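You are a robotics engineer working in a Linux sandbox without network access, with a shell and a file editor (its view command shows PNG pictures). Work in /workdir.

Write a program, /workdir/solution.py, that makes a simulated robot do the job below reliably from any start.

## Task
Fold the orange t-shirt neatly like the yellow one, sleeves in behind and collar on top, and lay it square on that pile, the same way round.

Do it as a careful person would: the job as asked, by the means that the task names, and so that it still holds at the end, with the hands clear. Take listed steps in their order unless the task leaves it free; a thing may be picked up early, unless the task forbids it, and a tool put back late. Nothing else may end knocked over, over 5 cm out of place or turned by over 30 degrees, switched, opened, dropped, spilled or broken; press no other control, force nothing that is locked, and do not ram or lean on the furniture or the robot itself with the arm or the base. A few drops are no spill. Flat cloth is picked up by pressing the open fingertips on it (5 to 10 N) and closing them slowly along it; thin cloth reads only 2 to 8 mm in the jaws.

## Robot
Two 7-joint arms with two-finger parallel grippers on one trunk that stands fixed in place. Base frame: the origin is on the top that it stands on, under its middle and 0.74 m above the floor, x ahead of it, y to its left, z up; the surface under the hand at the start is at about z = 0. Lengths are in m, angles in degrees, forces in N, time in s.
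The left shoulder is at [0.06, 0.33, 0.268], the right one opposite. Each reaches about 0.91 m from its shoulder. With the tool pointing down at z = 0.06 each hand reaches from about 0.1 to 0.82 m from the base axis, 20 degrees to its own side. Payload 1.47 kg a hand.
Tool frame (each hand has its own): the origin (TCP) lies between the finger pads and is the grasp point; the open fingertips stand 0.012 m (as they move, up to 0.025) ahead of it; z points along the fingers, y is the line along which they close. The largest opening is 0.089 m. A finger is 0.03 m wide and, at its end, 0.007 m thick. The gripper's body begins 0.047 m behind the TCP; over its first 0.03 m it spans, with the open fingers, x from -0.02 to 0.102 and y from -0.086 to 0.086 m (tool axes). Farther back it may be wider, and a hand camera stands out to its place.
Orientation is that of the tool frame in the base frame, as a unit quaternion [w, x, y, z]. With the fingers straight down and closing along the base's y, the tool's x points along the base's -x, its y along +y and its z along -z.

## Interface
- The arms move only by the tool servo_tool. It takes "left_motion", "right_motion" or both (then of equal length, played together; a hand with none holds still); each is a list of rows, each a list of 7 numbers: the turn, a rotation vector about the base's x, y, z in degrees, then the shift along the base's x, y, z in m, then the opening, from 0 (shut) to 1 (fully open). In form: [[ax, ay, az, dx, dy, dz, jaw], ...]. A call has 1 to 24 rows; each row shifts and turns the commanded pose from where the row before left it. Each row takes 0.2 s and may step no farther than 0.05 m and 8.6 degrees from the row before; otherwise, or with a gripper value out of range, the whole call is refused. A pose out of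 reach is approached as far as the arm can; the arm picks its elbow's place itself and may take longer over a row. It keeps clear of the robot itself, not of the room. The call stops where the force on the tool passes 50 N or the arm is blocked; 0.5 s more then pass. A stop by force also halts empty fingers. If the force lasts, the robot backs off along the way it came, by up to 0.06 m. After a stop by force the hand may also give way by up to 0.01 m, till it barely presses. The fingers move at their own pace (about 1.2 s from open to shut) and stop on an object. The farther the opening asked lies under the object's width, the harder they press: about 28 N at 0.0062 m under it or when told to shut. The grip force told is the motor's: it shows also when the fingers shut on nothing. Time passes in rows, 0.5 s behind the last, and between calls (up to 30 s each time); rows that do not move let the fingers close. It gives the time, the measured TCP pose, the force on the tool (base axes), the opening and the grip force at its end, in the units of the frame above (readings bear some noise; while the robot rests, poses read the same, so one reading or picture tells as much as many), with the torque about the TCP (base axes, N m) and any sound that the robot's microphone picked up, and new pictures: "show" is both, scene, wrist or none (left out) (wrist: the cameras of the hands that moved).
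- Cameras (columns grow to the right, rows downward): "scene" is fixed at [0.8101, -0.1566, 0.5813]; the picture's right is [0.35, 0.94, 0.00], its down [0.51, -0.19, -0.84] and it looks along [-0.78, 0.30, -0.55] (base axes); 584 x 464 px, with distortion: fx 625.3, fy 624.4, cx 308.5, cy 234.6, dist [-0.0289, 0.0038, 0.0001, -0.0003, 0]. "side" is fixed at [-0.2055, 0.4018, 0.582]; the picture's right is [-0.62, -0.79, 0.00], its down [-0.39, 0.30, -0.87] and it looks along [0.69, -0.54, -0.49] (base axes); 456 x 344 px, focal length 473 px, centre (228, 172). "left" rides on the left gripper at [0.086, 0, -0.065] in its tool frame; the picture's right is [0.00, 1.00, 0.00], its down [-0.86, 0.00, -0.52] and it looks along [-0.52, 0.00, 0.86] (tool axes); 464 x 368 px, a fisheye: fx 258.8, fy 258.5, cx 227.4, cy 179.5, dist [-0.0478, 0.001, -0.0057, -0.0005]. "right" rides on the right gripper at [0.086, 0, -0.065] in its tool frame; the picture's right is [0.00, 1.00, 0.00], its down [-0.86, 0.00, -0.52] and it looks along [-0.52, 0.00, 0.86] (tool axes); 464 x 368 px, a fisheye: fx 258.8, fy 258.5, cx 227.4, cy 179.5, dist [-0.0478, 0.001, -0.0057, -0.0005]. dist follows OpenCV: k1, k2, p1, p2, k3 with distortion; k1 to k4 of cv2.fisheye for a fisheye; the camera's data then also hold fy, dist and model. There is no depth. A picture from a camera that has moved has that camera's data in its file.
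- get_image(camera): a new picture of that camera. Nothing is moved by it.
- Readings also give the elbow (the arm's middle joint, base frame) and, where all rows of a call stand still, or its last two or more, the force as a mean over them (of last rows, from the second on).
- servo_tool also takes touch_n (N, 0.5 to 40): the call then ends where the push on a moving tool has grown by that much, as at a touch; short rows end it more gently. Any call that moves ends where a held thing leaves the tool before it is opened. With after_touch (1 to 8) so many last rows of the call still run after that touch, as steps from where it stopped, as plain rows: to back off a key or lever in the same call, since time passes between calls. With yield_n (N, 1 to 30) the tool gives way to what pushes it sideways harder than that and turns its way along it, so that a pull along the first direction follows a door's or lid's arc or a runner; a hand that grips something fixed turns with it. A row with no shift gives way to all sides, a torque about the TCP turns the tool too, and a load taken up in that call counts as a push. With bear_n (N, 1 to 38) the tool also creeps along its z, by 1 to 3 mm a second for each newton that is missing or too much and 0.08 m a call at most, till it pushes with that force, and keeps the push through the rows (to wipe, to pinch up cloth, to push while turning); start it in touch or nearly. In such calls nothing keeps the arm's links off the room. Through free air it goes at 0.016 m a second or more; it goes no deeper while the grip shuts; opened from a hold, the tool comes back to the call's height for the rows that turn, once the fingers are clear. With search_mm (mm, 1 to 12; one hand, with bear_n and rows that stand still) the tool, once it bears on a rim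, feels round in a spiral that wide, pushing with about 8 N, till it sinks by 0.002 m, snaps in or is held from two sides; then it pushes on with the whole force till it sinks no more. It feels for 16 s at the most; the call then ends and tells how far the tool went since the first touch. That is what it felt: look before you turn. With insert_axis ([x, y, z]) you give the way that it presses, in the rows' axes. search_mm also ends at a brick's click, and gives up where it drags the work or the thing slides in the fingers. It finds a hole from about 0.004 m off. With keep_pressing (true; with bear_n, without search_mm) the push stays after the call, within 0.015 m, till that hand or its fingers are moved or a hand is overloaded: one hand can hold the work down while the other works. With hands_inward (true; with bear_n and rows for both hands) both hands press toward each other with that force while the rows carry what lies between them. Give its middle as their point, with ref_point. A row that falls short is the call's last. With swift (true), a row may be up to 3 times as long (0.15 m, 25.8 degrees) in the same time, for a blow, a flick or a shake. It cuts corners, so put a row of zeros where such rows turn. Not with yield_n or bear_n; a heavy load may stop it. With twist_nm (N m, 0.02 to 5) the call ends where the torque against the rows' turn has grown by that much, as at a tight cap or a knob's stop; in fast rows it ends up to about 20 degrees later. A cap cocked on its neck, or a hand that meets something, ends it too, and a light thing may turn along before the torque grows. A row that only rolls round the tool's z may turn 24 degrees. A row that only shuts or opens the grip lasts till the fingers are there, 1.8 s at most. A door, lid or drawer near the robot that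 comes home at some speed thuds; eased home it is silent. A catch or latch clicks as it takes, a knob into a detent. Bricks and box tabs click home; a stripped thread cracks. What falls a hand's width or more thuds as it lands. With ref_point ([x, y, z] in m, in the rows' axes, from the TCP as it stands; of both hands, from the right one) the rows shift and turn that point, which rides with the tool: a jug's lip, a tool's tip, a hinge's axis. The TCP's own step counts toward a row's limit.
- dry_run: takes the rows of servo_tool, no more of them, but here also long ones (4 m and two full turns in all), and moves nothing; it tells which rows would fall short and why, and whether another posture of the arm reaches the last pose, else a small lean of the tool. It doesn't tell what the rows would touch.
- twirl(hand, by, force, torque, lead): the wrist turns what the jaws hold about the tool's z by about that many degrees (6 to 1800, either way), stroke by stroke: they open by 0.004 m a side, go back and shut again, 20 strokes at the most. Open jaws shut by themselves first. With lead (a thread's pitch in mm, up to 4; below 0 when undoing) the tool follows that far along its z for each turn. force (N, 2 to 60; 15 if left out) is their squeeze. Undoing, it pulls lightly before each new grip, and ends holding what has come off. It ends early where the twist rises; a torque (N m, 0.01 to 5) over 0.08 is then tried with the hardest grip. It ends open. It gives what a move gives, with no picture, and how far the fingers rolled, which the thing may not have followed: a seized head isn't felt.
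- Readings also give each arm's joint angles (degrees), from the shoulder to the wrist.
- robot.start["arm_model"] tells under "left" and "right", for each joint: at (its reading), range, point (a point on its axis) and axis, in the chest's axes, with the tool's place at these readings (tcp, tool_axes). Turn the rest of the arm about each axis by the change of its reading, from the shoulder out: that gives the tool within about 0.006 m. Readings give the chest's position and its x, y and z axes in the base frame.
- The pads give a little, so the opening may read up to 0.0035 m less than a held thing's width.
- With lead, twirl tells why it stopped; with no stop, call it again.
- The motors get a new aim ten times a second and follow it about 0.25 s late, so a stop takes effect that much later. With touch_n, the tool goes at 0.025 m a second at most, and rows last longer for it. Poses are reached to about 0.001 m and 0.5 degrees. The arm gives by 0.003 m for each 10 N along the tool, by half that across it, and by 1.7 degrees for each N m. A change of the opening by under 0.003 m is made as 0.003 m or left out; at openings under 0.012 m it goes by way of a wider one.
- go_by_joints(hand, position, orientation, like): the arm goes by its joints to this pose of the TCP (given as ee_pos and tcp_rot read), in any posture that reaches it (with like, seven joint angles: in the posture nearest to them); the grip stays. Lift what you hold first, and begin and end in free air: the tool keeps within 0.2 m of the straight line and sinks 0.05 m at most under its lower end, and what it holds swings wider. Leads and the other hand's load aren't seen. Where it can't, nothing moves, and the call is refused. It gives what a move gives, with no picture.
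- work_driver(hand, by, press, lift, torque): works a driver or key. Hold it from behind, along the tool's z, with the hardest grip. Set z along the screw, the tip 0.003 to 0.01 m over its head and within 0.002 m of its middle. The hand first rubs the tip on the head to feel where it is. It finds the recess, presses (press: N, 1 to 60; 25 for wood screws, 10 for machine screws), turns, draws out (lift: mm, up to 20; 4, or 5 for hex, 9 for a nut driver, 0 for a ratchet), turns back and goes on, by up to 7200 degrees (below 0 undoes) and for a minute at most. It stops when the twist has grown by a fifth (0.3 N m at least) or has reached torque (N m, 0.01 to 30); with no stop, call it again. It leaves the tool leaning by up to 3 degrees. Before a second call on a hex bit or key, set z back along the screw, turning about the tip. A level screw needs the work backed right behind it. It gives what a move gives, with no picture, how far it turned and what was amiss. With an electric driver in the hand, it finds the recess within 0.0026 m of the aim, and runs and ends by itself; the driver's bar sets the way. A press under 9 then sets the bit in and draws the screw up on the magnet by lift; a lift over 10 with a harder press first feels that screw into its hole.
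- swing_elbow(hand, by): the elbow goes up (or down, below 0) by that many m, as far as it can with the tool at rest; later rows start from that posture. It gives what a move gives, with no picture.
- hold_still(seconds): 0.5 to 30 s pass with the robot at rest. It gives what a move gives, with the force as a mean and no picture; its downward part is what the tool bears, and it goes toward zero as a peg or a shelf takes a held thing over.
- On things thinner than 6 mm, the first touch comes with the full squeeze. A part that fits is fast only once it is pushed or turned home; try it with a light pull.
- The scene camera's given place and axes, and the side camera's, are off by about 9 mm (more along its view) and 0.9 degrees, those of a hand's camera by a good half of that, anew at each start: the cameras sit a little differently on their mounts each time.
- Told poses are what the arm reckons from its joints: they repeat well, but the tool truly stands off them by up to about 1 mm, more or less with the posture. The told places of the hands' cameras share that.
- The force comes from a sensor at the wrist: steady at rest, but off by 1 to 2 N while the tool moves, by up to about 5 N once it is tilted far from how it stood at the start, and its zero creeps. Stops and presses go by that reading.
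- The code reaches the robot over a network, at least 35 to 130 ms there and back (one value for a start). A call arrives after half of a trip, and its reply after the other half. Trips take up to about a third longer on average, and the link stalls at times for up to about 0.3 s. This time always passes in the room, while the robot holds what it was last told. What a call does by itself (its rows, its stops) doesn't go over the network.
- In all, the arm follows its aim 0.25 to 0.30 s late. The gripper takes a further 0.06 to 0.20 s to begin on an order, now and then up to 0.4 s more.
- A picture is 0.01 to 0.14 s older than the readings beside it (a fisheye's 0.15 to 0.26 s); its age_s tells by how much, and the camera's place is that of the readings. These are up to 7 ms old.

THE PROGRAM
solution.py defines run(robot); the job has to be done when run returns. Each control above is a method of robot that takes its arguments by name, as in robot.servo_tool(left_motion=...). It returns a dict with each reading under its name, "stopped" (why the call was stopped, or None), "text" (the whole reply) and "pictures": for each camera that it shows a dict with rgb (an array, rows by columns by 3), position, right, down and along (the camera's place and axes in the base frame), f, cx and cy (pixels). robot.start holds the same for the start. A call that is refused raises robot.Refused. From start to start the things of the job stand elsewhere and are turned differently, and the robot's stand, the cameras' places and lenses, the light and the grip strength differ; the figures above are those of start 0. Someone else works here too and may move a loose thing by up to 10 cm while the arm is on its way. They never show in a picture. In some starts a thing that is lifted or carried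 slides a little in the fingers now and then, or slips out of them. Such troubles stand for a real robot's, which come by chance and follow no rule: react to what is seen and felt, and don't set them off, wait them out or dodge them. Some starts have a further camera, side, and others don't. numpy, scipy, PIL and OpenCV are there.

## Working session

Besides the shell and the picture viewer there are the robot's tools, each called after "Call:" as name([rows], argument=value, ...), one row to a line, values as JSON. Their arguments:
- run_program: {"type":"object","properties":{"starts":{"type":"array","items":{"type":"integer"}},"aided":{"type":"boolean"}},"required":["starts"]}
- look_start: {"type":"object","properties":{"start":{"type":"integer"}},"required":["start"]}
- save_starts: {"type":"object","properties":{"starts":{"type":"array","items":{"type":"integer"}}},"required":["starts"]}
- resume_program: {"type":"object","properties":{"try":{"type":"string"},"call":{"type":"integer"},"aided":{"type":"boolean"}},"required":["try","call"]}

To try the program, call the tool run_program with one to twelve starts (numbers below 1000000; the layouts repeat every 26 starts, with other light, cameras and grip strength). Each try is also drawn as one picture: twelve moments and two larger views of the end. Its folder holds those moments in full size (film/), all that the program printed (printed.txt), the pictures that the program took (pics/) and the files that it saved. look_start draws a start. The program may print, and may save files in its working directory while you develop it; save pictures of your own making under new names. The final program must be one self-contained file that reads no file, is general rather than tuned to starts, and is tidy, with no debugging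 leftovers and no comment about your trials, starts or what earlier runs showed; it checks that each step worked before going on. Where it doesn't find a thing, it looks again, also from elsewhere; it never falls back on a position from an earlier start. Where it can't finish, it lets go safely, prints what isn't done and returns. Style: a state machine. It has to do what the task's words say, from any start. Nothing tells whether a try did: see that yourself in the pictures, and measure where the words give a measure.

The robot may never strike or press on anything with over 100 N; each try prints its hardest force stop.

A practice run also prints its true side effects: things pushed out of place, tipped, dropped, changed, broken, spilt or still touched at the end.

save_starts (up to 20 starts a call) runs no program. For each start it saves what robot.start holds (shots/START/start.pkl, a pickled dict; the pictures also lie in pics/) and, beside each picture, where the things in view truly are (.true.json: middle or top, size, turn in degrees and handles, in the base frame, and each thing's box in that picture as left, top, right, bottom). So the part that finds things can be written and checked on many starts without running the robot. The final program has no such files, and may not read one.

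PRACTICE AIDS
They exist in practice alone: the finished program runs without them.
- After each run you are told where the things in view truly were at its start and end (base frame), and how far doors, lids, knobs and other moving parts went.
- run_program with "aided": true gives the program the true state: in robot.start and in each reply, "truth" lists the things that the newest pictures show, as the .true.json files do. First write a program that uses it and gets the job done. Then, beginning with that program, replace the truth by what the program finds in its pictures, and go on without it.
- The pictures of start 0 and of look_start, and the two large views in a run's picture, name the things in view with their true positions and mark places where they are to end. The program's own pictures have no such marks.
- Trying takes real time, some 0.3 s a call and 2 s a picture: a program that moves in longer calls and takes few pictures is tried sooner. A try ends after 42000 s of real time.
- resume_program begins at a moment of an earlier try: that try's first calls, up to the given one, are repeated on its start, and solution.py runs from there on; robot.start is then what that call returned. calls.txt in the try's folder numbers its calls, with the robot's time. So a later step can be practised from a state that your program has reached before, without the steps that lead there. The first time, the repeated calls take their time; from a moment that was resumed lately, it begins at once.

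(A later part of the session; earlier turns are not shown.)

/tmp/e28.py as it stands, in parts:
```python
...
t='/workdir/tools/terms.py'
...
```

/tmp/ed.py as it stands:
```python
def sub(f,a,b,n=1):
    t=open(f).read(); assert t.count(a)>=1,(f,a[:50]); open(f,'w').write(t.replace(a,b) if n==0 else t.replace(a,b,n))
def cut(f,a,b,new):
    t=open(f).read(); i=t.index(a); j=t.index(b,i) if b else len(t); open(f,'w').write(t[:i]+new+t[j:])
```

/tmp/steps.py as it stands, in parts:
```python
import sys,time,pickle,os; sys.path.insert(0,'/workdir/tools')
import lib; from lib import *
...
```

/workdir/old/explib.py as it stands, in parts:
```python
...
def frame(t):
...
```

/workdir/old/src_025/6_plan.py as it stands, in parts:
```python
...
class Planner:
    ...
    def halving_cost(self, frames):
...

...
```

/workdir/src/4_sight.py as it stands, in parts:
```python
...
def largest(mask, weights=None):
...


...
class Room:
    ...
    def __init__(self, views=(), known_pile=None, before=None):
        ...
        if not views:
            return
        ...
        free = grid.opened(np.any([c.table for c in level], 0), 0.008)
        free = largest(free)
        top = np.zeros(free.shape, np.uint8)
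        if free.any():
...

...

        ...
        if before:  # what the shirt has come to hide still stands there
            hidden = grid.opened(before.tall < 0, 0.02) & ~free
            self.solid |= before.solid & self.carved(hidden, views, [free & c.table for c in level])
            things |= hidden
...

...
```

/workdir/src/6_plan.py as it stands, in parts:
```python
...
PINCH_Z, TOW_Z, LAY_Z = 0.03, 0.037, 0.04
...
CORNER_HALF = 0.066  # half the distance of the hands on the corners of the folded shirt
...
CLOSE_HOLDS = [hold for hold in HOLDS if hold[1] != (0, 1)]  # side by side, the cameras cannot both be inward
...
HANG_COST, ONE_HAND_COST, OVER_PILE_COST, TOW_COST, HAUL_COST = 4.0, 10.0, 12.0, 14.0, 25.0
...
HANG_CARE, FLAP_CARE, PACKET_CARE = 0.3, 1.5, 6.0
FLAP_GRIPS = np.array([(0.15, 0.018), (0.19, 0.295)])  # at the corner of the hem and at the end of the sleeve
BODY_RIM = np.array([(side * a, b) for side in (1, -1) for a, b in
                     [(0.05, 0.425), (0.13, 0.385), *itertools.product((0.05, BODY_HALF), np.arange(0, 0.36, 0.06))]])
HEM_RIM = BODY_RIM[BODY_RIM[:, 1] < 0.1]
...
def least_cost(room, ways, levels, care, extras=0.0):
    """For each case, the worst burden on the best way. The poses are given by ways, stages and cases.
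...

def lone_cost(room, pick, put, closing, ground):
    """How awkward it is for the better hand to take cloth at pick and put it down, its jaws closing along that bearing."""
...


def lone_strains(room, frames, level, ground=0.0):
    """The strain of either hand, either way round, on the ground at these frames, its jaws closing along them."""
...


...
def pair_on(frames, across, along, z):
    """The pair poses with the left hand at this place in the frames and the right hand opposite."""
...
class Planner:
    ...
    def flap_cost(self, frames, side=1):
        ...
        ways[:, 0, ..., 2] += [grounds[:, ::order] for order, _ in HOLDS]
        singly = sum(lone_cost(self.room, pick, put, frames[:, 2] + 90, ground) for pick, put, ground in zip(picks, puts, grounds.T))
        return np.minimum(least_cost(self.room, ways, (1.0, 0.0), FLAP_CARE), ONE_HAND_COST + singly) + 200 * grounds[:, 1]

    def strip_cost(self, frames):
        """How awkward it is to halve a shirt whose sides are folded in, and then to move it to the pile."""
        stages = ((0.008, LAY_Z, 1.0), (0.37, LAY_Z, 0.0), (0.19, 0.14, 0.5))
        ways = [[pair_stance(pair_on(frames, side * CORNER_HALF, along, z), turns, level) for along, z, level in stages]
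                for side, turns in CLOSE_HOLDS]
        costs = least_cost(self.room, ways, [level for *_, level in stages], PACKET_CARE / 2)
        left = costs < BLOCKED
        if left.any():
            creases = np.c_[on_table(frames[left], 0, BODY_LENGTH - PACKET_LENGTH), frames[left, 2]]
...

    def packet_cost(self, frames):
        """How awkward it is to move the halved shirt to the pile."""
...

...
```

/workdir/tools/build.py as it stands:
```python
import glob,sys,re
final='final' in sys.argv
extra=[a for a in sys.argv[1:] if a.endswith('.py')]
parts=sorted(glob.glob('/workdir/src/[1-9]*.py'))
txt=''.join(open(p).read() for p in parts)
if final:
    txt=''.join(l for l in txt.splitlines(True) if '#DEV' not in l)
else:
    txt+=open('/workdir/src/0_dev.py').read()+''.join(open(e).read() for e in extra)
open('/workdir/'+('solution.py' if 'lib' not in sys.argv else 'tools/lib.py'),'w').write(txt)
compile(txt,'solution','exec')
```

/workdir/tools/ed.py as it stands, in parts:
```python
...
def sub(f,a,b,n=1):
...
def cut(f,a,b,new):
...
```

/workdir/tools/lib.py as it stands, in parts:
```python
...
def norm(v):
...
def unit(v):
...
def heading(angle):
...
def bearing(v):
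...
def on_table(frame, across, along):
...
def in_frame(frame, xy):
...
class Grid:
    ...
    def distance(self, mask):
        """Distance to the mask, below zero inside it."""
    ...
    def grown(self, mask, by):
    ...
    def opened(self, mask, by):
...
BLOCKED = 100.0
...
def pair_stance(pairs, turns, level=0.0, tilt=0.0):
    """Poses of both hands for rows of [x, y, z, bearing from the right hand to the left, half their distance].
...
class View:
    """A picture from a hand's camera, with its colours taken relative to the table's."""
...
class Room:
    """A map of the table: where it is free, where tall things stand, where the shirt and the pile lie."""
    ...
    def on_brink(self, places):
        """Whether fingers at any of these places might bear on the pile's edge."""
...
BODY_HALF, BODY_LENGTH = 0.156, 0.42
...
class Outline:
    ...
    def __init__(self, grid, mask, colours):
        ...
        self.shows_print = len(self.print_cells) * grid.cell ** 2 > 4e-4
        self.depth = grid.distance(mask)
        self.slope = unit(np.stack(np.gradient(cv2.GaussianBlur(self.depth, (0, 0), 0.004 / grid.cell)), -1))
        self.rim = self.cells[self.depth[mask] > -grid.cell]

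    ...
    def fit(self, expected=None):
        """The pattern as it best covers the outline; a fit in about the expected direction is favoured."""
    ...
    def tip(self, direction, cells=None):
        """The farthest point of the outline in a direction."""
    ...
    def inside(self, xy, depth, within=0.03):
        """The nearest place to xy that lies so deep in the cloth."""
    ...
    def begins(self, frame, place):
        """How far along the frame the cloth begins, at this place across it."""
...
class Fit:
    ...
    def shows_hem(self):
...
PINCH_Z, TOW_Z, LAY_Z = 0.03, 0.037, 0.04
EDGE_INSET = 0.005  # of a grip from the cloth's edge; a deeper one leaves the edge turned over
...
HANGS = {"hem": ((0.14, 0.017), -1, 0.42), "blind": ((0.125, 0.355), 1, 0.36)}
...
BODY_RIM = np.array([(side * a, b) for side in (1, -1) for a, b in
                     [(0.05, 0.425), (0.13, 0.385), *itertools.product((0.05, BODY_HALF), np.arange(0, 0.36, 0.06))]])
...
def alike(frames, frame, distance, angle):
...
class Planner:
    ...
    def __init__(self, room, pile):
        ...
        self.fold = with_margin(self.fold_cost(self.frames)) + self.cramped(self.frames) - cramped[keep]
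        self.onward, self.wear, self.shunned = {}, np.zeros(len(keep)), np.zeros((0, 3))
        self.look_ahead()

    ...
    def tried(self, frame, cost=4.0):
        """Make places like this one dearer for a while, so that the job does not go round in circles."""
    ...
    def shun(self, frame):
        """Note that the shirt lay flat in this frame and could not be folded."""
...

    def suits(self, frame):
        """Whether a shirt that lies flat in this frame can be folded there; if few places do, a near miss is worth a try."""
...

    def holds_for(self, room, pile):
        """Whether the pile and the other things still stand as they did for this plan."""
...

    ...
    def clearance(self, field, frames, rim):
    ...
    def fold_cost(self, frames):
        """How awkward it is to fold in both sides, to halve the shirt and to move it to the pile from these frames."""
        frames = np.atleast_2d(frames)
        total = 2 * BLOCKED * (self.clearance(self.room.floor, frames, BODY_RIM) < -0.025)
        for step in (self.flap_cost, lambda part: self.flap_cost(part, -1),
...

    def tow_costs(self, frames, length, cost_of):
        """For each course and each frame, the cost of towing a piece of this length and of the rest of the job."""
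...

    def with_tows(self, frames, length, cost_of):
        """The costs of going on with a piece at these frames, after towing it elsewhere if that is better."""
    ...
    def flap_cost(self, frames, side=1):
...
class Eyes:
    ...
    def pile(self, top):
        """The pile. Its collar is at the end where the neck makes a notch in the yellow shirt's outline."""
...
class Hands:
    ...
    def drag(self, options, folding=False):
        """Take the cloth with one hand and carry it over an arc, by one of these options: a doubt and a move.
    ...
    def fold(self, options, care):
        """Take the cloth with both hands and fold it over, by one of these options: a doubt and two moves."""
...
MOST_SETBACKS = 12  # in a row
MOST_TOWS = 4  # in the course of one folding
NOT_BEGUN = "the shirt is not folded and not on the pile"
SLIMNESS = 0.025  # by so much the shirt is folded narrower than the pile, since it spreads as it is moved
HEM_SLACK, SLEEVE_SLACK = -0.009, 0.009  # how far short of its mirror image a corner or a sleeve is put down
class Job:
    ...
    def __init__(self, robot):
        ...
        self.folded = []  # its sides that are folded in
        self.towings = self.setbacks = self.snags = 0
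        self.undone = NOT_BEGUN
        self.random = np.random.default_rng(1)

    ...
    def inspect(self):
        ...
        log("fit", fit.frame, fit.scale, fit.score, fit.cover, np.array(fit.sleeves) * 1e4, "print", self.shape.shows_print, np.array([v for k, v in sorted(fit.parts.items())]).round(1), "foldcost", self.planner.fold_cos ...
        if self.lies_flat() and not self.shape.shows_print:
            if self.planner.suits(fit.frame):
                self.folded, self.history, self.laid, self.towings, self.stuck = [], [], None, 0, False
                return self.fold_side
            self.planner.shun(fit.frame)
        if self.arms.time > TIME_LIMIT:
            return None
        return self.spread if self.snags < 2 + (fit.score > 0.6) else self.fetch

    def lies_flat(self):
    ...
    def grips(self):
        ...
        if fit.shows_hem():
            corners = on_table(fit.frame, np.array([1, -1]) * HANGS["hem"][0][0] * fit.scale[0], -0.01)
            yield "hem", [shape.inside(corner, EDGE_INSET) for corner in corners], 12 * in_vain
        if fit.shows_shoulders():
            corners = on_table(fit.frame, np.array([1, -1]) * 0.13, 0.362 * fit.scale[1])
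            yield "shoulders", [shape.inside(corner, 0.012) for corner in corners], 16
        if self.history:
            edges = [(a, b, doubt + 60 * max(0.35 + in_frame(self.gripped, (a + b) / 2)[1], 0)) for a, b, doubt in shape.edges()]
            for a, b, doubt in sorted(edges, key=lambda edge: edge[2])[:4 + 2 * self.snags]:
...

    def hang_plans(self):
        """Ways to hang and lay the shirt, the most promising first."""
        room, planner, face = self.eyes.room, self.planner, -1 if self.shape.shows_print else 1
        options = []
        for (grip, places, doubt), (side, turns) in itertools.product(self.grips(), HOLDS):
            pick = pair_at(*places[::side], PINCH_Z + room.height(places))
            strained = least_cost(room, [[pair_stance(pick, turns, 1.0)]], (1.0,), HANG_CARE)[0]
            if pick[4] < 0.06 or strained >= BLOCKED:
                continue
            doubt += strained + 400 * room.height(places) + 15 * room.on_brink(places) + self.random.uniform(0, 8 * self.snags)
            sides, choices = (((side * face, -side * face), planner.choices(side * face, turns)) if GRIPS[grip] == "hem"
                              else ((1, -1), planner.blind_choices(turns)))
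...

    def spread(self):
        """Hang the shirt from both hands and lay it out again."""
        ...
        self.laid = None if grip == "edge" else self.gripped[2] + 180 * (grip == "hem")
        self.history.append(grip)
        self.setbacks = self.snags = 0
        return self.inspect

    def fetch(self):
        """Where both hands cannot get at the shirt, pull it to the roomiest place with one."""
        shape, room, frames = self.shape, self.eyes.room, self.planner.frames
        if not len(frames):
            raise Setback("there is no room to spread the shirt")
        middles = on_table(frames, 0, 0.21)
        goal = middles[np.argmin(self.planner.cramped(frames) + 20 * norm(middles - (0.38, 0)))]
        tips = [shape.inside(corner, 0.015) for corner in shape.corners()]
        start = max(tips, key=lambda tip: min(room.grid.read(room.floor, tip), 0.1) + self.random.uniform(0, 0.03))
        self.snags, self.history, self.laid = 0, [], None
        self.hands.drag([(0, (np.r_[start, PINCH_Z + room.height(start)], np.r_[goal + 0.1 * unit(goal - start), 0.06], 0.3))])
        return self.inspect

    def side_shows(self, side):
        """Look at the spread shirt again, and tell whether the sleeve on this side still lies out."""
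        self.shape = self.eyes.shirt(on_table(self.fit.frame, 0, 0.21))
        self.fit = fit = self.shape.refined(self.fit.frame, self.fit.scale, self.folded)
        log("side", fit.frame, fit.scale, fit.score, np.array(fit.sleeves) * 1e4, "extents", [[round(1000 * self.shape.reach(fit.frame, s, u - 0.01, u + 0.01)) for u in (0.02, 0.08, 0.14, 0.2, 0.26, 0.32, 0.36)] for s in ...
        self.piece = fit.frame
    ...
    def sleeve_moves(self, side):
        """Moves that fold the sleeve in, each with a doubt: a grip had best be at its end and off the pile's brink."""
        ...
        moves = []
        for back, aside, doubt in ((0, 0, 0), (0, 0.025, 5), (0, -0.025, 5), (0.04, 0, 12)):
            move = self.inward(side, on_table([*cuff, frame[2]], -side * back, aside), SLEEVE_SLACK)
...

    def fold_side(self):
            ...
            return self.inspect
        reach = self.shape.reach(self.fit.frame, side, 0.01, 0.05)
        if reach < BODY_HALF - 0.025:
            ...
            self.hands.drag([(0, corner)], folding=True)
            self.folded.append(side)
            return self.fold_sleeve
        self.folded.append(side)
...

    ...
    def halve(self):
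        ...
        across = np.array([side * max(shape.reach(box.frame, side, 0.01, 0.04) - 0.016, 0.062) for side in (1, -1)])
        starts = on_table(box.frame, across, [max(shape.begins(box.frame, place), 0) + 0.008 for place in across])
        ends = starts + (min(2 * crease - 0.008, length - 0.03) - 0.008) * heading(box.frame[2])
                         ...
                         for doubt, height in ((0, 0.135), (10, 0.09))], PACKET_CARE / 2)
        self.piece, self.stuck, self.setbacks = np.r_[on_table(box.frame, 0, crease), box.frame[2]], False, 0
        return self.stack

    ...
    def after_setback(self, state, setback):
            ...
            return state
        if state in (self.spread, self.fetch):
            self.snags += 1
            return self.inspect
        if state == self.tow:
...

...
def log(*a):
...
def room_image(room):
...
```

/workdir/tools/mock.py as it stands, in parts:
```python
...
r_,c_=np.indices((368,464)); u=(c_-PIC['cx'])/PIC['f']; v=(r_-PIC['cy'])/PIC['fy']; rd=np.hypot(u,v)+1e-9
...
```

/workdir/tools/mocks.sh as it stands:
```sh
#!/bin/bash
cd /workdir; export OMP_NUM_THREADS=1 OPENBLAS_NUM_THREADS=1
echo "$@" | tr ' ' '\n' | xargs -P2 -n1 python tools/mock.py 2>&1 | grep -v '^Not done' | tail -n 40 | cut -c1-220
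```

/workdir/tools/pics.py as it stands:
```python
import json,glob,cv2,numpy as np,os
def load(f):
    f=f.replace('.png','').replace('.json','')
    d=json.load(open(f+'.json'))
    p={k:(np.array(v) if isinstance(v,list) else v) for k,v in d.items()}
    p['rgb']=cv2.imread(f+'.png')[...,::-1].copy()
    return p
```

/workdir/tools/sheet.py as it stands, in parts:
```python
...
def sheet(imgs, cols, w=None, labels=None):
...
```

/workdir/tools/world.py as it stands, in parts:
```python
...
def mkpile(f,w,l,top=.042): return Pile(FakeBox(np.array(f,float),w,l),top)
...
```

```bash
cd /workdir && cp -r src old/src_030 && cat > /tmp/e2.py <<'EOF'
import sys; sys.path.insert(0,'/workdir/tools')
from ed import *
P='src/6_plan.py'; J='src/9_job.py'
sub(P,'''FLAP_GRIPS = np.array([(0.15, 0.018), (0.19, 0.295)])  # at the corner of the hem and at the end of the sleeve
''','''FLAP_GRIPS = np.array([(0.15, 0.018), (0.19, 0.295)])  # at the corner of the hem and at the end of the sleeve
DEEPER, DEEP_COST = 0.04, 14.0  # where there is no room at an end of the cloth, it is taken so much farther in
''')
sub(P,'''        singly = sum(lone_cost(self.room, pick, put, frames[:, 2] + 90, ground) for pick, put, ground in zip(picks, puts, grounds.T))
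        return np.minimum(least_cost(self.room, ways, (1.0, 0.0), FLAP_CARE), ONE_HAND_COST + singly) + 200 * grounds[:, 1]
''','''        singly = ONE_HAND_COST
        for (across, along), (inward, onward), ground in zip(FLAP_GRIPS, ((0, DEEPER), (DEEPER, 0)), grounds.T):
            singly += np.minimum(self.lone_flap_cost(frames, side, across, along, ground),
                                 self.lone_flap_cost(frames, side, across - inward, along + onward, ground) + DEEP_COST)
        return np.minimum(least_cost(self.room, ways, (1.0, 0.0), FLAP_CARE), singly) + 200 * grounds[:, 1]

    def lone_flap_cost(self, frames, side, across, along, ground):
        """How awkward it is for the better hand to take the cloth at this place and fold it in."""
        pick, put = (np.c_[on_table(frames, side * place, along), frames[:, 2] + 90] for place in (across, self.pile.width - across))
        return np.maximum(lone_strains(self.room, pick, 1.0, ground), lone_strains(self.room, put, 0.0)).min(-1)
''')
cut(P,'def lone_cost(','def lone_strains(','')
sub(P,'''        stages = ((0.008, LAY_Z, 1.0), (0.37, LAY_Z, 0.0), (0.19, 0.14, 0.5))
        ways = [[pair_stance(pair_on(frames, side * CORNER_HALF, along, z), turns, level) for along, z, level in stages]
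                for side, turns in CLOSE_HOLDS]
        costs = least_cost(self.room, ways, [level for *_, level in stages], PACKET_CARE / 2)
        left = costs < BLOCKED
''','''        costs = self.halving_cost(frames, 0.0)
        dear = costs > 2 * DEEP_COST
        if dear.any():
            costs[dear] = np.minimum(costs[dear], DEEP_COST + self.halving_cost(frames[dear], DEEPER))
        left = costs < BLOCKED
''')
sub(P,'''    def packet_cost(self, frames):''','''    def halving_cost(self, frames, deeper):
        stages = ((0.008 + deeper, LAY_Z, 1.0), (0.37 - deeper, LAY_Z, 0.0), (0.19, 0.14, 0.5))
        ways = [[pair_stance(pair_on(frames, side * CORNER_HALF, along, z), turns, level) for along, z, level in stages]
                for side, turns in CLOSE_HOLDS]
        return least_cost(self.room, ways, [level for *_, level in stages], PACKET_CARE / 2)

    def packet_cost(self, frames):''')
EOF
cat tools/ed.py; python /tmp/e2.py && python tools/build.py lib && time python /tmp/steps.py 1 14 21 22 2>&1 | grep -v "all 0 "
```

```text
def _p(f): return f if '/' in f else f'/workdir/src/{f}.py'
def sub(f,a,b,n=1):
    f=_p(f); t=open(f).read(); assert t.count(a)>=1,(f,a[:50]); open(f,'w').write(t.replace(a,b) if n==0 else t.replace(a,b,n))
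def cut(f,a,b,new):
    f=_p(f); t=open(f).read(); i=t.index(a); j=t.index(b,i) if b else len(t); open(f,'w').write(t[:i]+new+t[j:])
14 42s flat&lay 33 flaps 25 strip 29 +tow 29 all 13 landings [897. 489.   3. 897.  48. 897. 897. 897.  43. 897. 897.   1. 897.   2.
   0. 897.]
   dir 0: n 1 f+ 1 f- 1 both 1 strip 1 tow 1 all 1 best 103
   dir 15: n 5 f+ 5 f- 5 both 5 strip 5 tow 5 all 2 best 71
   dir 120: n 7 f+ 7 f- 5 both 5 strip 6 tow 6 all 1 best 89
   dir 285: n 3 f+ 3 f- 3 both 3 strip 2 tow 2 all 1 best 73
   dir 300: n 5 f+ 5 f- 5 both 5 strip 5 tow 5 all 4 best 64
   dir 315: n 8 f+ 5 f- 8 both 5 strip 7 tow 7 all 4 best 57
1 71s flat&lay 265 flaps 224 strip 142 +tow 160 all 132 landings [895. 895. 895.   1. 895.   1.   0. 895. 895.   4.   0. 895.   2. 895.
 895. 895.]
   dir 0: n 14 f+ 14 f- 11 both 11 strip 0 tow 6 all 3 best 95
   dir 75: n 2 f+ 2 f- 2 both 2 strip 2 tow 2 all 2 best 81
   dir 90: n 28 f+ 28 f- 24 both 24 strip 17 tow 17 all 17 best 71
   dir 105: n 35 f+ 35 f- 32 both 32 strip 22 tow 22 all 21 best 57
   dir 120: n 30 f+ 30 f- 26 both 26 strip 18 tow 18 all 17 best 65
   dir 135: n 6 f+ 6 f- 4 both 4 strip 4 tow 4 all 4 best 72
   dir 150: n 6 f+ 6 f- 6 both 6 strip 1 tow 2 all 1 best 103
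   dir 240: n 9 f+ 9 f- 9 both 9 strip 2 tow 6 all 1 best 99
   dir 255: n 19 f+ 19 f- 19 both 19 strip 14 tow 14 all 11 best 84
   dir 270: n 34 f+ 31 f- 34 both 31 strip 25 tow 27 all 23 best 72
   dir 285: n 32 f+ 31 f- 32 both 31 strip 19 tow 19 all 19 best 62
   dir 300: n 19 f+ 11 f- 18 both 10 strip 15 tow 17 all 9 best 79
   dir 315: n 3 f+ 3 f- 3 both 3 strip 3 tow 3 all 3 best 65
   dir 330: n 5 f+ 3 f- 3 both 1 strip 0 tow 3 all 1 best 106
21 69s flat&lay 294 flaps 226 strip 171 +tow 222 all 104 landings [893. 893. 893.  28. 893.  25.  28. 893. 893.   0.   0. 893.   5. 893.
 893. 893.]
   dir 0: n 21 f+ 21 f- 7 both 7 strip 11 tow 21 all 3 best 83
   dir 15: n 35 f+ 33 f- 26 both 24 strip 30 tow 35 all 19 best 65
   dir 30: n 22 f+ 22 f- 22 both 22 strip 21 tow 22 all 19 best 65
   dir 45: n 3 f+ 3 f- 3 both 3 strip 3 tow 3 all 3 best 63
   dir 90: n 6 f+ 6 f- 6 both 6 strip 6 tow 6 all 6 best 78
   dir 105: n 13 f+ 13 f- 13 both 13 strip 7 tow 7 all 7 best 75
   dir 120: n 17 f+ 17 f- 15 both 15 strip 8 tow 8 all 6 best 77
   dir 135: n 8 f+ 6 f- 8 both 6 strip 5 tow 5 all 2 best 98
   dir 180: n 3 f+ 2 f- 3 both 2 strip 3 tow 3 all 2 best 72
   dir 195: n 16 f+ 16 f- 15 both 15 strip 16 tow 16 all 15 best 35
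   dir 210: n 10 f+ 7 f- 10 both 7 strip 10 tow 10 all 7 best 46
   dir 240: n 5 f+ 4 f- 4 both 4 strip 4 tow 4 all 3 best 86
   dir 255: n 13 f+ 10 f- 10 both 9 strip 7 tow 7 all 2 best 86
   dir 285: n 9 f+ 9 f- 8 both 8 strip 5 tow 6 all 2 best 76
   dir 300: n 16 f+ 13 f- 16 both 13 strip 9 tow 14 all 1 best 110
   dir 315: n 28 f+ 22 f- 28 both 22 strip 14 tow 21 all 3 best 80
   dir 345: n 22 f+ 21 f- 16 both 16 strip 3 tow 15 all 4 best 97
22 48s flat&lay 133 flaps 121 strip 22 +tow 41 all 21 landings [894. 894. 894.   0. 894.   3.   6. 894. 894.   0.   0. 894.   7. 894.
 894. 894.]
   dir 90: n 3 f+ 3 f- 3 both 3 strip 3 tow 3 all 3 best 93
   dir 105: n 10 f+ 10 f- 10 both 10 strip 7 tow 7 all 7 best 77
   dir 120: n 11 f+ 11 f- 11 both 11 strip 1 tow 3 all 1 best 91
   dir 240: n 2 f+ 2 f- 2 both 2 strip 1 tow 1 all 1 best 107
   dir 255: n 10 f+ 9 f- 9 both 9 strip 4 tow 4 all 1 best 86
   dir 270: n 15 f+ 14 f- 14 both 13 strip 2 tow 4 all 1 best 104
   dir 285: n 16 f+ 16 f- 16 both 16 strip 4 tow 5 all 4 best 86
   dir 300: n 16 f+ 16 f- 16 both 16 strip 0 tow 6 all 3 best 108
real	2m23.362s
user	4m34.460s
sys	0m0.846s
```

```bash
cd /workdir && cat > /tmp/e3.py <<'EOF'
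import sys; sys.path.insert(0,'/workdir/tools')
from ed import *
P='src/6_plan.py'; J='src/9_job.py'
cut(P,'''        total = 2 * BLOCKED * (self.clearance''','''    def tow_costs(''','''        costs = np.zeros((3, len(frames))) + BLOCKED * (self.clearance(self.room.floor, frames, BODY_RIM) < -0.025)
        for cost, step in zip(costs, (self.flap_cost, lambda part: self.flap_cost(part, -1),
                                      lambda part: self.with_tows(part, BODY_LENGTH, self.strip_cost))):
            left = costs.max(0) < BLOCKED
            if left.any():
                cost[left] = step(frames[left])
        total = costs.sum(0)
        return np.where(costs.max(0) < BLOCKED, np.interp(total, (0, 60, 3 * BLOCKED), (0, 60, BLOCKED)), total)

''')
cut(P,'''    def suits(self, frame):''','''    def holds_for(''','''    def accepts(self, frame):
        """Whether to fold a shirt that lies flat in this frame. With each place that is turned down, less is asked."""
        limit = min(self.fold.min() + 30 * (1 + self.refusals), 1.7 * BLOCKED)
        if not alike(self.shunned, frame, 0.02, 6).any() and self.fold_cost(frame)[0] < limit:
            return True
        self.refusals += 1
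        self.tried(frame, 8.0)
        return False

    def shifts(self, frame, face):
        """Short ways to draw a shirt from this frame to where both hands can take its hem, the best first."""
        ways = on_table(self.frames, 0, 0.21) - on_table(frame, 0, 0.21)
        near = alike(self.frames, frame, 0.16, 9) & (norm(ways) > 0.03) & (self.onward[face] < self.onward[face].min() + BLOCKED)
        return ways[near][np.argsort((self.onward[face] + self.wear + 150 * norm(ways))[near])]

''')
sub(P,'''        self.onward, self.wear, self.shunned = {}, np.zeros(len(keep)), np.zeros((0, 3))
''','''        self.onward, self.wear, self.shunned, self.refusals = {}, np.zeros(len(keep)), np.zeros((0, 3)), 0
''')
sub(J,'''        if self.lies_flat() and not self.shape.shows_print:
            if self.planner.suits(fit.frame):
                self.folded, self.history, self.laid, self.towings, self.stuck = [], [], None, 0, False
                return self.fold_side
            self.planner.shun(fit.frame)
''','''        if self.lies_flat() and not self.shape.shows_print and self.planner.accepts(fit.frame):
            self.folded, self.history, self.laid, self.towings, self.stuck = [], [], None, 0, False
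            return self.fold_side
''')
sub(J,'''            corners = on_table(fit.frame, np.array([1, -1]) * HANGS["hem"][0][0] * fit.scale[0], -0.01)
            yield "hem", [shape.inside(corner, EDGE_INSET) for corner in corners], 12 * in_vain
''','''            for inward in itertools.product((0, 1), repeat=2):
                corners = on_table(fit.frame, (HANGS["hem"][0][0] * fit.scale[0] - DEEPER * np.array(inward)) * (1, -1), -0.01)
                yield "hem", [shape.inside(corner, EDGE_INSET) for corner in corners], 12 * in_vain + DEEP_COST * sum(inward)
''')
sub(J,'''        if self.history:
            edges =''','''        if len(self.shifts()) and in_vain < 3:
            return
        if self.history:
            edges =''')
sub(J,'''        room, planner, face = self.eyes.room, self.planner, -1 if self.shape.shows_print else 1
''','''        room, planner, face = self.eyes.room, self.planner, self.shape.face
''')
sub('src/5_shirt.py','''        self.depth = grid.distance(mask)
''','''        self.face = -1 if self.shows_print else 1
        self.depth = grid.distance(mask)
''')
sub(J,'''        self.history.append(grip)
        self.setbacks = self.snags = 0
        return self.inspect
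''','''        self.history.append(grip)
        self.setbacks = self.snags = self.shiftings = 0
        return self.inspect

    def shifts(self):
        """The ways to draw the shirt along the table that may still help to get at its hem."""
        return self.planner.shifts(self.fit.frame, self.shape.face) if self.fit.shows_hem() and self.shiftings < MOST_SHIFTS else ()

    def shift(self):
        """Where the hem shows but both hands cannot take it, draw the shirt a little way with one, keeping it spread."""
        shape, room, way, options = self.shape, self.eyes.room, self.shifts()[0], []
        self.shiftings += 1
        aside = in_frame([*shape.middle, bearing(way)], shape.rim)[0]
        for offset in (0, 0.04, -0.04, 0.08, -0.08):
            start = shape.inside(shape.tip(way, shape.rim[abs(aside - offset) < 0.01]), 0.015)
            end = start + way + 0.015 * unit(way)
            move = np.r_[start, PINCH_Z + room.height(start)], np.r_[end, LAY_Z + room.height(end)], 0.02
            options.append((100 * abs(offset) + 15 * room.on_brink([start, end]), move))
        self.hands.drag(options)
        self.shape, self.snags = None, 0
        return self.inspect
''')
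sub(J,'''        self.towings = self.setbacks = self.snags = 0
''','''        self.towings = self.shiftings = self.setbacks = self.snags = 0
''')
sub(J,'''MOST_TOWS = 4  # in the course of one folding
''','''MOST_TOWS = 4  # in the course of one folding
MOST_SHIFTS = 2  # between two hangs
''')
sub(J,'''        return self.spread if self.snags < 2 + (fit.score > 0.6) else self.fetch
''','''        if self.snags > 1 and len(self.shifts()):
            return self.shift
        return self.spread if self.snags < 2 + (fit.score > 0.6) else self.fetch
''')
sub(J,'''        if state in (self.spread, self.fetch):
            self.snags += 1
''','''        if state == self.spread and isinstance(setback, OutOfReach) and len(self.shifts()):
            return self.shift
        if state in (self.spread, self.shift, self.fetch):
            self.snags += 1
''')
cut(J,'''        reach = self.shape.reach(self.fit.frame, side, 0.01, 0.05)''','''            self.folded.append(side)
            return self.fold_sleeve''','''        frame = self.fit.frame
        reaches = [self.shape.reach(frame, side, 0.01 + deeper, 0.05 + deeper) for deeper in (0, DEEPER)]
        if reaches[0] < BODY_HALF - 0.025:
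            return self.inspect
        corner, above = (self.inward(side, on_table(frame, side * reach, 0.019 + deeper), HEM_SLACK)
                         for reach, deeper in zip(reaches, (0, DEEPER)))
        try:
            self.hands.fold([(doubt, [corner, sleeve]) for doubt, sleeve in self.sleeve_moves(side)], FLAP_CARE)
        except OutOfReach:
            self.hands.drag([(0, corner), (DEEP_COST, above)], folding=True)
''')
sub(J,'(0.04, 0, 12))','(DEEPER, 0, DEEP_COST))')
cut(J,'''        starts = on_table(box.frame, across, [max(shape.begins''','''        self.piece, self.stuck, self.setbacks = np.r_''','''        options = []
        for (inset, doubt), (height, flatness) in itertools.product(((0.008, 0), (0.008 + DEEPER, DEEP_COST)), ((0.135, 0), (0.09, 10))):
            starts = on_table(box.frame, across, [max(shape.begins(box.frame, place), 0) + inset for place in across])
            ends = starts + (min(2 * crease - inset, length - 0.03) - inset) * heading(box.frame[2])
            options.append((doubt + flatness, [(np.r_[start, PINCH_Z + 0.002], np.r_[end, 0.05], height - inset / 2)
                                               for start, end in zip(starts, ends)]))
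        self.hands.fold(options, PACKET_CARE / 2)
''')
EOF
python /tmp/e3.py && python tools/build.py lib && grep -n "suits\|lone_cost" src/* tools/*.py | grep -v lib.py; time tools/mocks.sh 14 22 14u 22u 1 21u 0 4
```

```text
The shirt lies folded on the pile.
14 1 65s sim 351 t105:2 h-45:3 h105:1 f:8 f:1 h:1 p:4/0.4 | NEAT
The shirt lies folded on the pile.
22 1 68s sim 390 t120:1 h75:2 h15:2 1 1 f:2 h:9 T24 p:4/0.3 | NEAT
The shirt lies folded on the pile.
14 -1 58s sim 300 t105:2 h105:1 f:9 f:1 h:1 p:4/0.4 | NEAT
The shirt lies folded on the pile.
22 -1 64s sim 320 t120:1 h75:2 h0:107 f:1 1 1 h:11 p:8/0.5 | NEAT
The shirt lies folded on the pile.
1 1 88s sim 274 t60:1 h30:6 f:1 1 1 h:4 p:3/0.2 | NEAT
The shirt lies folded on the pile.
21 -1 88s sim 279 t105:1 h105:2 f:4 f:6 h:2 p:123/0.2 | NEAT
The shirt lies folded on the pile.
0 1 114s sim 212 t120:0 h150:1 f:1 f:1 h:1 p:1/0.0 | NEAT
4 1 121s sim 271 t150:0 h45:0 f:1 f:1 h:2 p:4/0.3 T0 | it lies short of the pile's ed
real	5m47.198s
user	10m55.625s
sys	0m3.597s
```

```bash
cd /workdir && cat > tools/chain.py <<'EOF'
"""chain.py RUN starts: replay the surveys through Room(before=) and compare with fresh rooms"""
import sys,glob,re,pickle; sys.path.insert(0,'/workdir/tools')
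import lib; from lib import *
from pics import load
from world import mkpile
from sheet import sheet
def one(s):
    d=f'/workdir/runs/{sys.argv[1]}_start{s}'; F=sorted(glob.glob(d+'/pics/*_left.png')+glob.glob(d+'/pics/*_right.png'),key=lambda f:int(f.split('/')[-1].split('_')[0]))
    import json
    P=np.array([json.load(open(f[:-4]+'.json'))['position'] for f in F]); want=np.array([(.36,.16),(.36,-.16),(.42,.45),(.42,-.45)])
    tr=np.array(re.findall(r'-?\d+\.\d*',[l for l in open(d+'/log.txt') if l.startswith('trims')][0]),float).reshape(2,2)
    q=pickle.load(open(sorted(glob.glob(d+'/s*_look.pkl'))[0],'rb'))['pile']; pile=mkpile(*q,.04)
    r=Room(); out=[]; ims=[]
    for i in range(len(F)-3):
        if norm(P[i:i+4,:2]-want).max()<.06:
            V=[View(load(f),tr[k%2]) for k,f in enumerate(F[i:i+4])]; fresh=Room(V,pile); r=Room(V,pile,r)
            extra=(r.tall<0)&(fresh.tall>0.01)&(norm(r.grid.xy-(.35,0))<.5); out.append(int(extra.sum()/4))
            im=room_image(fresh); im[extra]=(0,0,255); ims.append((out[-1],len(out),im[:200,50:310]))
    print(s,out,flush=True); return [(f'{s}:{n}',im) for a,n,im in sorted(ims,key=lambda t:-t[0])[:2]]
from multiprocessing import Pool
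with Pool(2) as p: R=sum(p.map(one,sys.argv[2:],1),[])
cv2.imwrite('/workdir/view/a.png',sheet([b for a,b in R],6,260,[a for a,b in R]))
EOF
OMP_NUM_THREADS=1 timeout 560 python tools/chain.py 029 229 230 222 209 211 212 223 228 227
```

```text
229 [0, 0, 0, 0, 0, 0, 1, 0, 1, 0, 1, 28, 54, 21, 39, 0, 0, 0, 0, 0, 0, 0, 47, 0, 0, 12, 13, 13, 10, 0, 18, 0, 0]
230 [0, 0, 0, 3, 0, 0, 0, 0, 0, 0, 0, 0, 0, 0, 0, 0, 0, 0, 0, 0, 0, 0, 25, 0, 0, 0, 0, 0, 0, 0, 89, 1, 0, 0]
222 [0, 0, 0, 0, 0, 0, 0, 0, 0, 0, 0, 0, 0, 0, 0, 0, 0, 0, 0, 0, 0, 9]
209 [0, 0, 0, 0, 0, 0, 0, 0, 0, 0, 0, 0, 0, 0, 0, 0, 0, 0, 0, 0, 0, 0, 0, 0, 0, 0, 0, 0, 0, 0]
212 [0, 0, 0, 0, 0, 0, 0, 13, 0, 0, 0, 0, 0, 0, 0, 31]
211 [0, 0, 0, 0, 0, 0, 0, 0, 0, 0, 0, 0, 0, 0, 0, 2, 0, 0, 0, 0, 0, 0, 0, 0, 0, 0, 0, 0, 0, 0, 0, 0, 0]
223 [0, 0, 0, 0, 0, 0, 0, 0, 0, 0, 0, 0, 0]
227 [0, 0, 0, 0, 0, 0, 0]
228 [0, 0, 0, 0, 0, 0, 0, 0, 0, 0, 0, 0, 0, 0]
```

View /workdir/view/a.png

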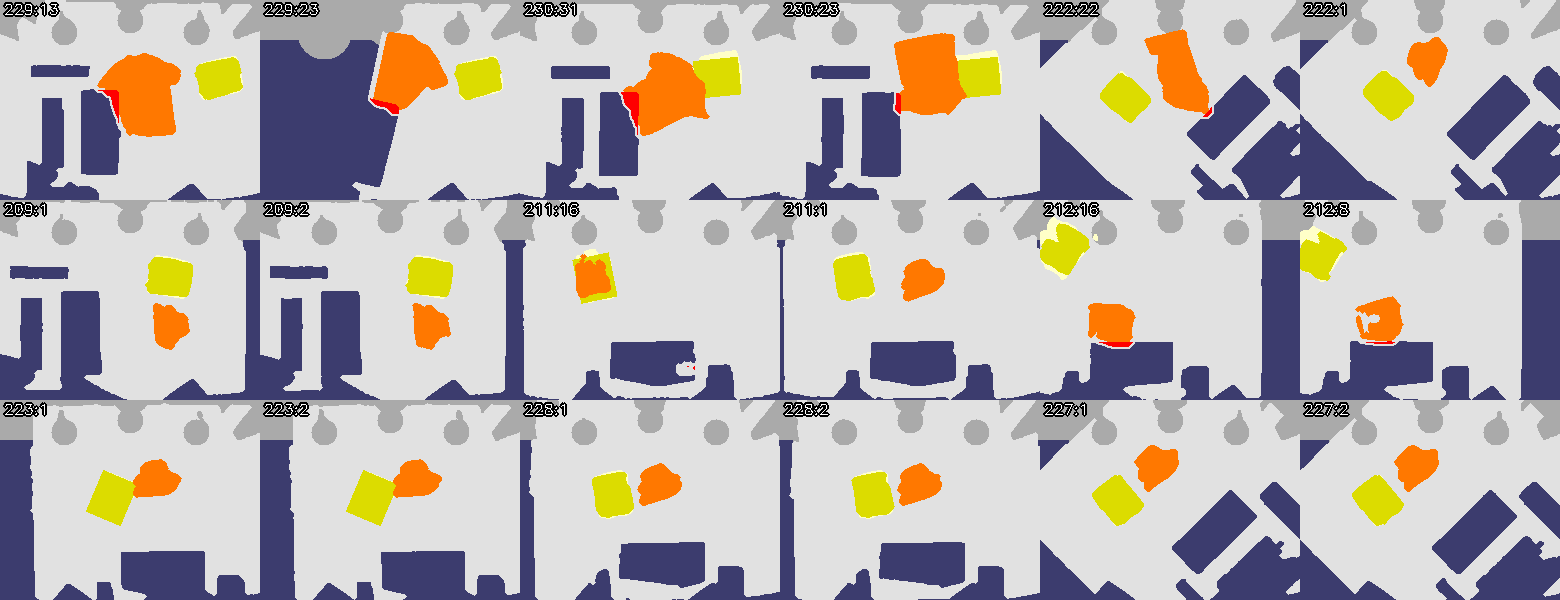

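```bash
cd /workdir && cat > /tmp/e4.py <<'EOF'
import sys; sys.path.insert(0,'/workdir/tools')
from ed import *
S='src/4_sight.py'
sub(S,'''        free = largest(free)
''','''        free &= largest(free | (before.bare > 0.01) if before else free, free)  # the shirt may cut the table in two
''')
sub(S,'''            hidden = grid.opened(before.tall < 0, 0.02) & ~free
''','''            hidden = grid.opened(before.tall < 0, 0.02) & ~free & ~grid.grown(self.pile, 0.02)
''')
EOF
python /tmp/e4.py && python tools/build.py lib && sed -i 's/extra=(r.tall<0)&(fresh.tall>0.01)&/extra=(r.tall<0)\&(fresh.tall>0.01)\&/; s/im=room_image(fresh)/im=room_image(r)/; s/ims.append((out\[-1\],/ims.append((out[-1]+(fresh.tall<0).sum()\/40,/' tools/chain.py && OMP_NUM_THREADS=1 timeout 560 python tools/chain.py 029 229 230 222 210 219 225
```

```text
230 [0, 0, 0, 3, 0, 0, 0, 0, 0, 0, 0, 0, 0, 0, 0, 0, 0, 0, 0, 0, 0, 0, 25, 0, 0, 0, 0, 0, 0, 0, 89, 1, 0, 0]
229 [0, 0, 0, 0, 0, 0, 1, 0, 1, 0, 1, 28, 54, 21, 39, 0, 0, 0, 0, 0, 0, 0, 47, 0, 0, 12, 13, 13, 10, 0, 18, 0, 0]
222 [0, 0, 0, 0, 0, 0, 0, 0, 0, 0, 0, 0, 0, 0, 0, 0, 0, 0, 0, 0, 0, 9]
210 [0, 0, 0, 0, 0, 0, 0, 0, 0, 0, 0, 0, 0, 0, 0, 0, 0, 0, 0, 0, 0]
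219 [0, 0, 0, 0, 0, 0, 0, 0]
225 [0, 0, 0, 0, 0, 0, 0]
```

View /workdir/view/a.png

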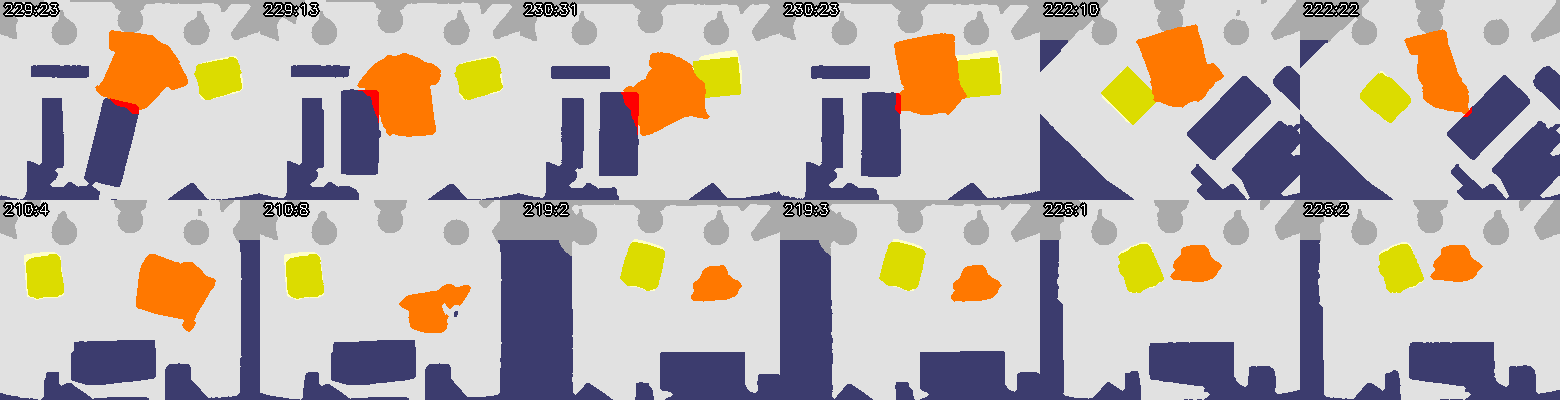

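```bash
cd /workdir && ls src tools old | head -100 && wc -l src/*
```

```text
old:
base.py
e2.py
exp.py
explib.py
src_017
src_019
src_020
src_021
src_024
src_025
src_026
src_029
src_030
view.py
x25.py
x27.py
x29.py
x30.py

src:
0_dev.py
1_geometry.py
2_model.py
3_arms.py
4_sight.py
5_shirt.py
6_plan.py
7_eyes.py
8_hands.py
9_job.py

tools:
allrooms.py
bands.py
brief.sh
build.py
chain.py
counts.py
crop.py
digest.sh
ed.py
edges.py
hangs.py
layouts.py
lib.py
looks.py
mock.py
mocks.sh
pics.py
pinches.py
replan.py
sheet.py
show.sh
terms.py
why.py
world.py
zoom.py
    64 src/0_dev.py
    90 src/1_geometry.py
   277 src/2_model.py
   219 src/3_arms.py
   198 src/4_sight.py
   215 src/5_shirt.py
   396 src/6_plan.py
    97 src/7_eyes.py
   241 src/8_hands.py
   403 src/9_job.py
  2200 total
```

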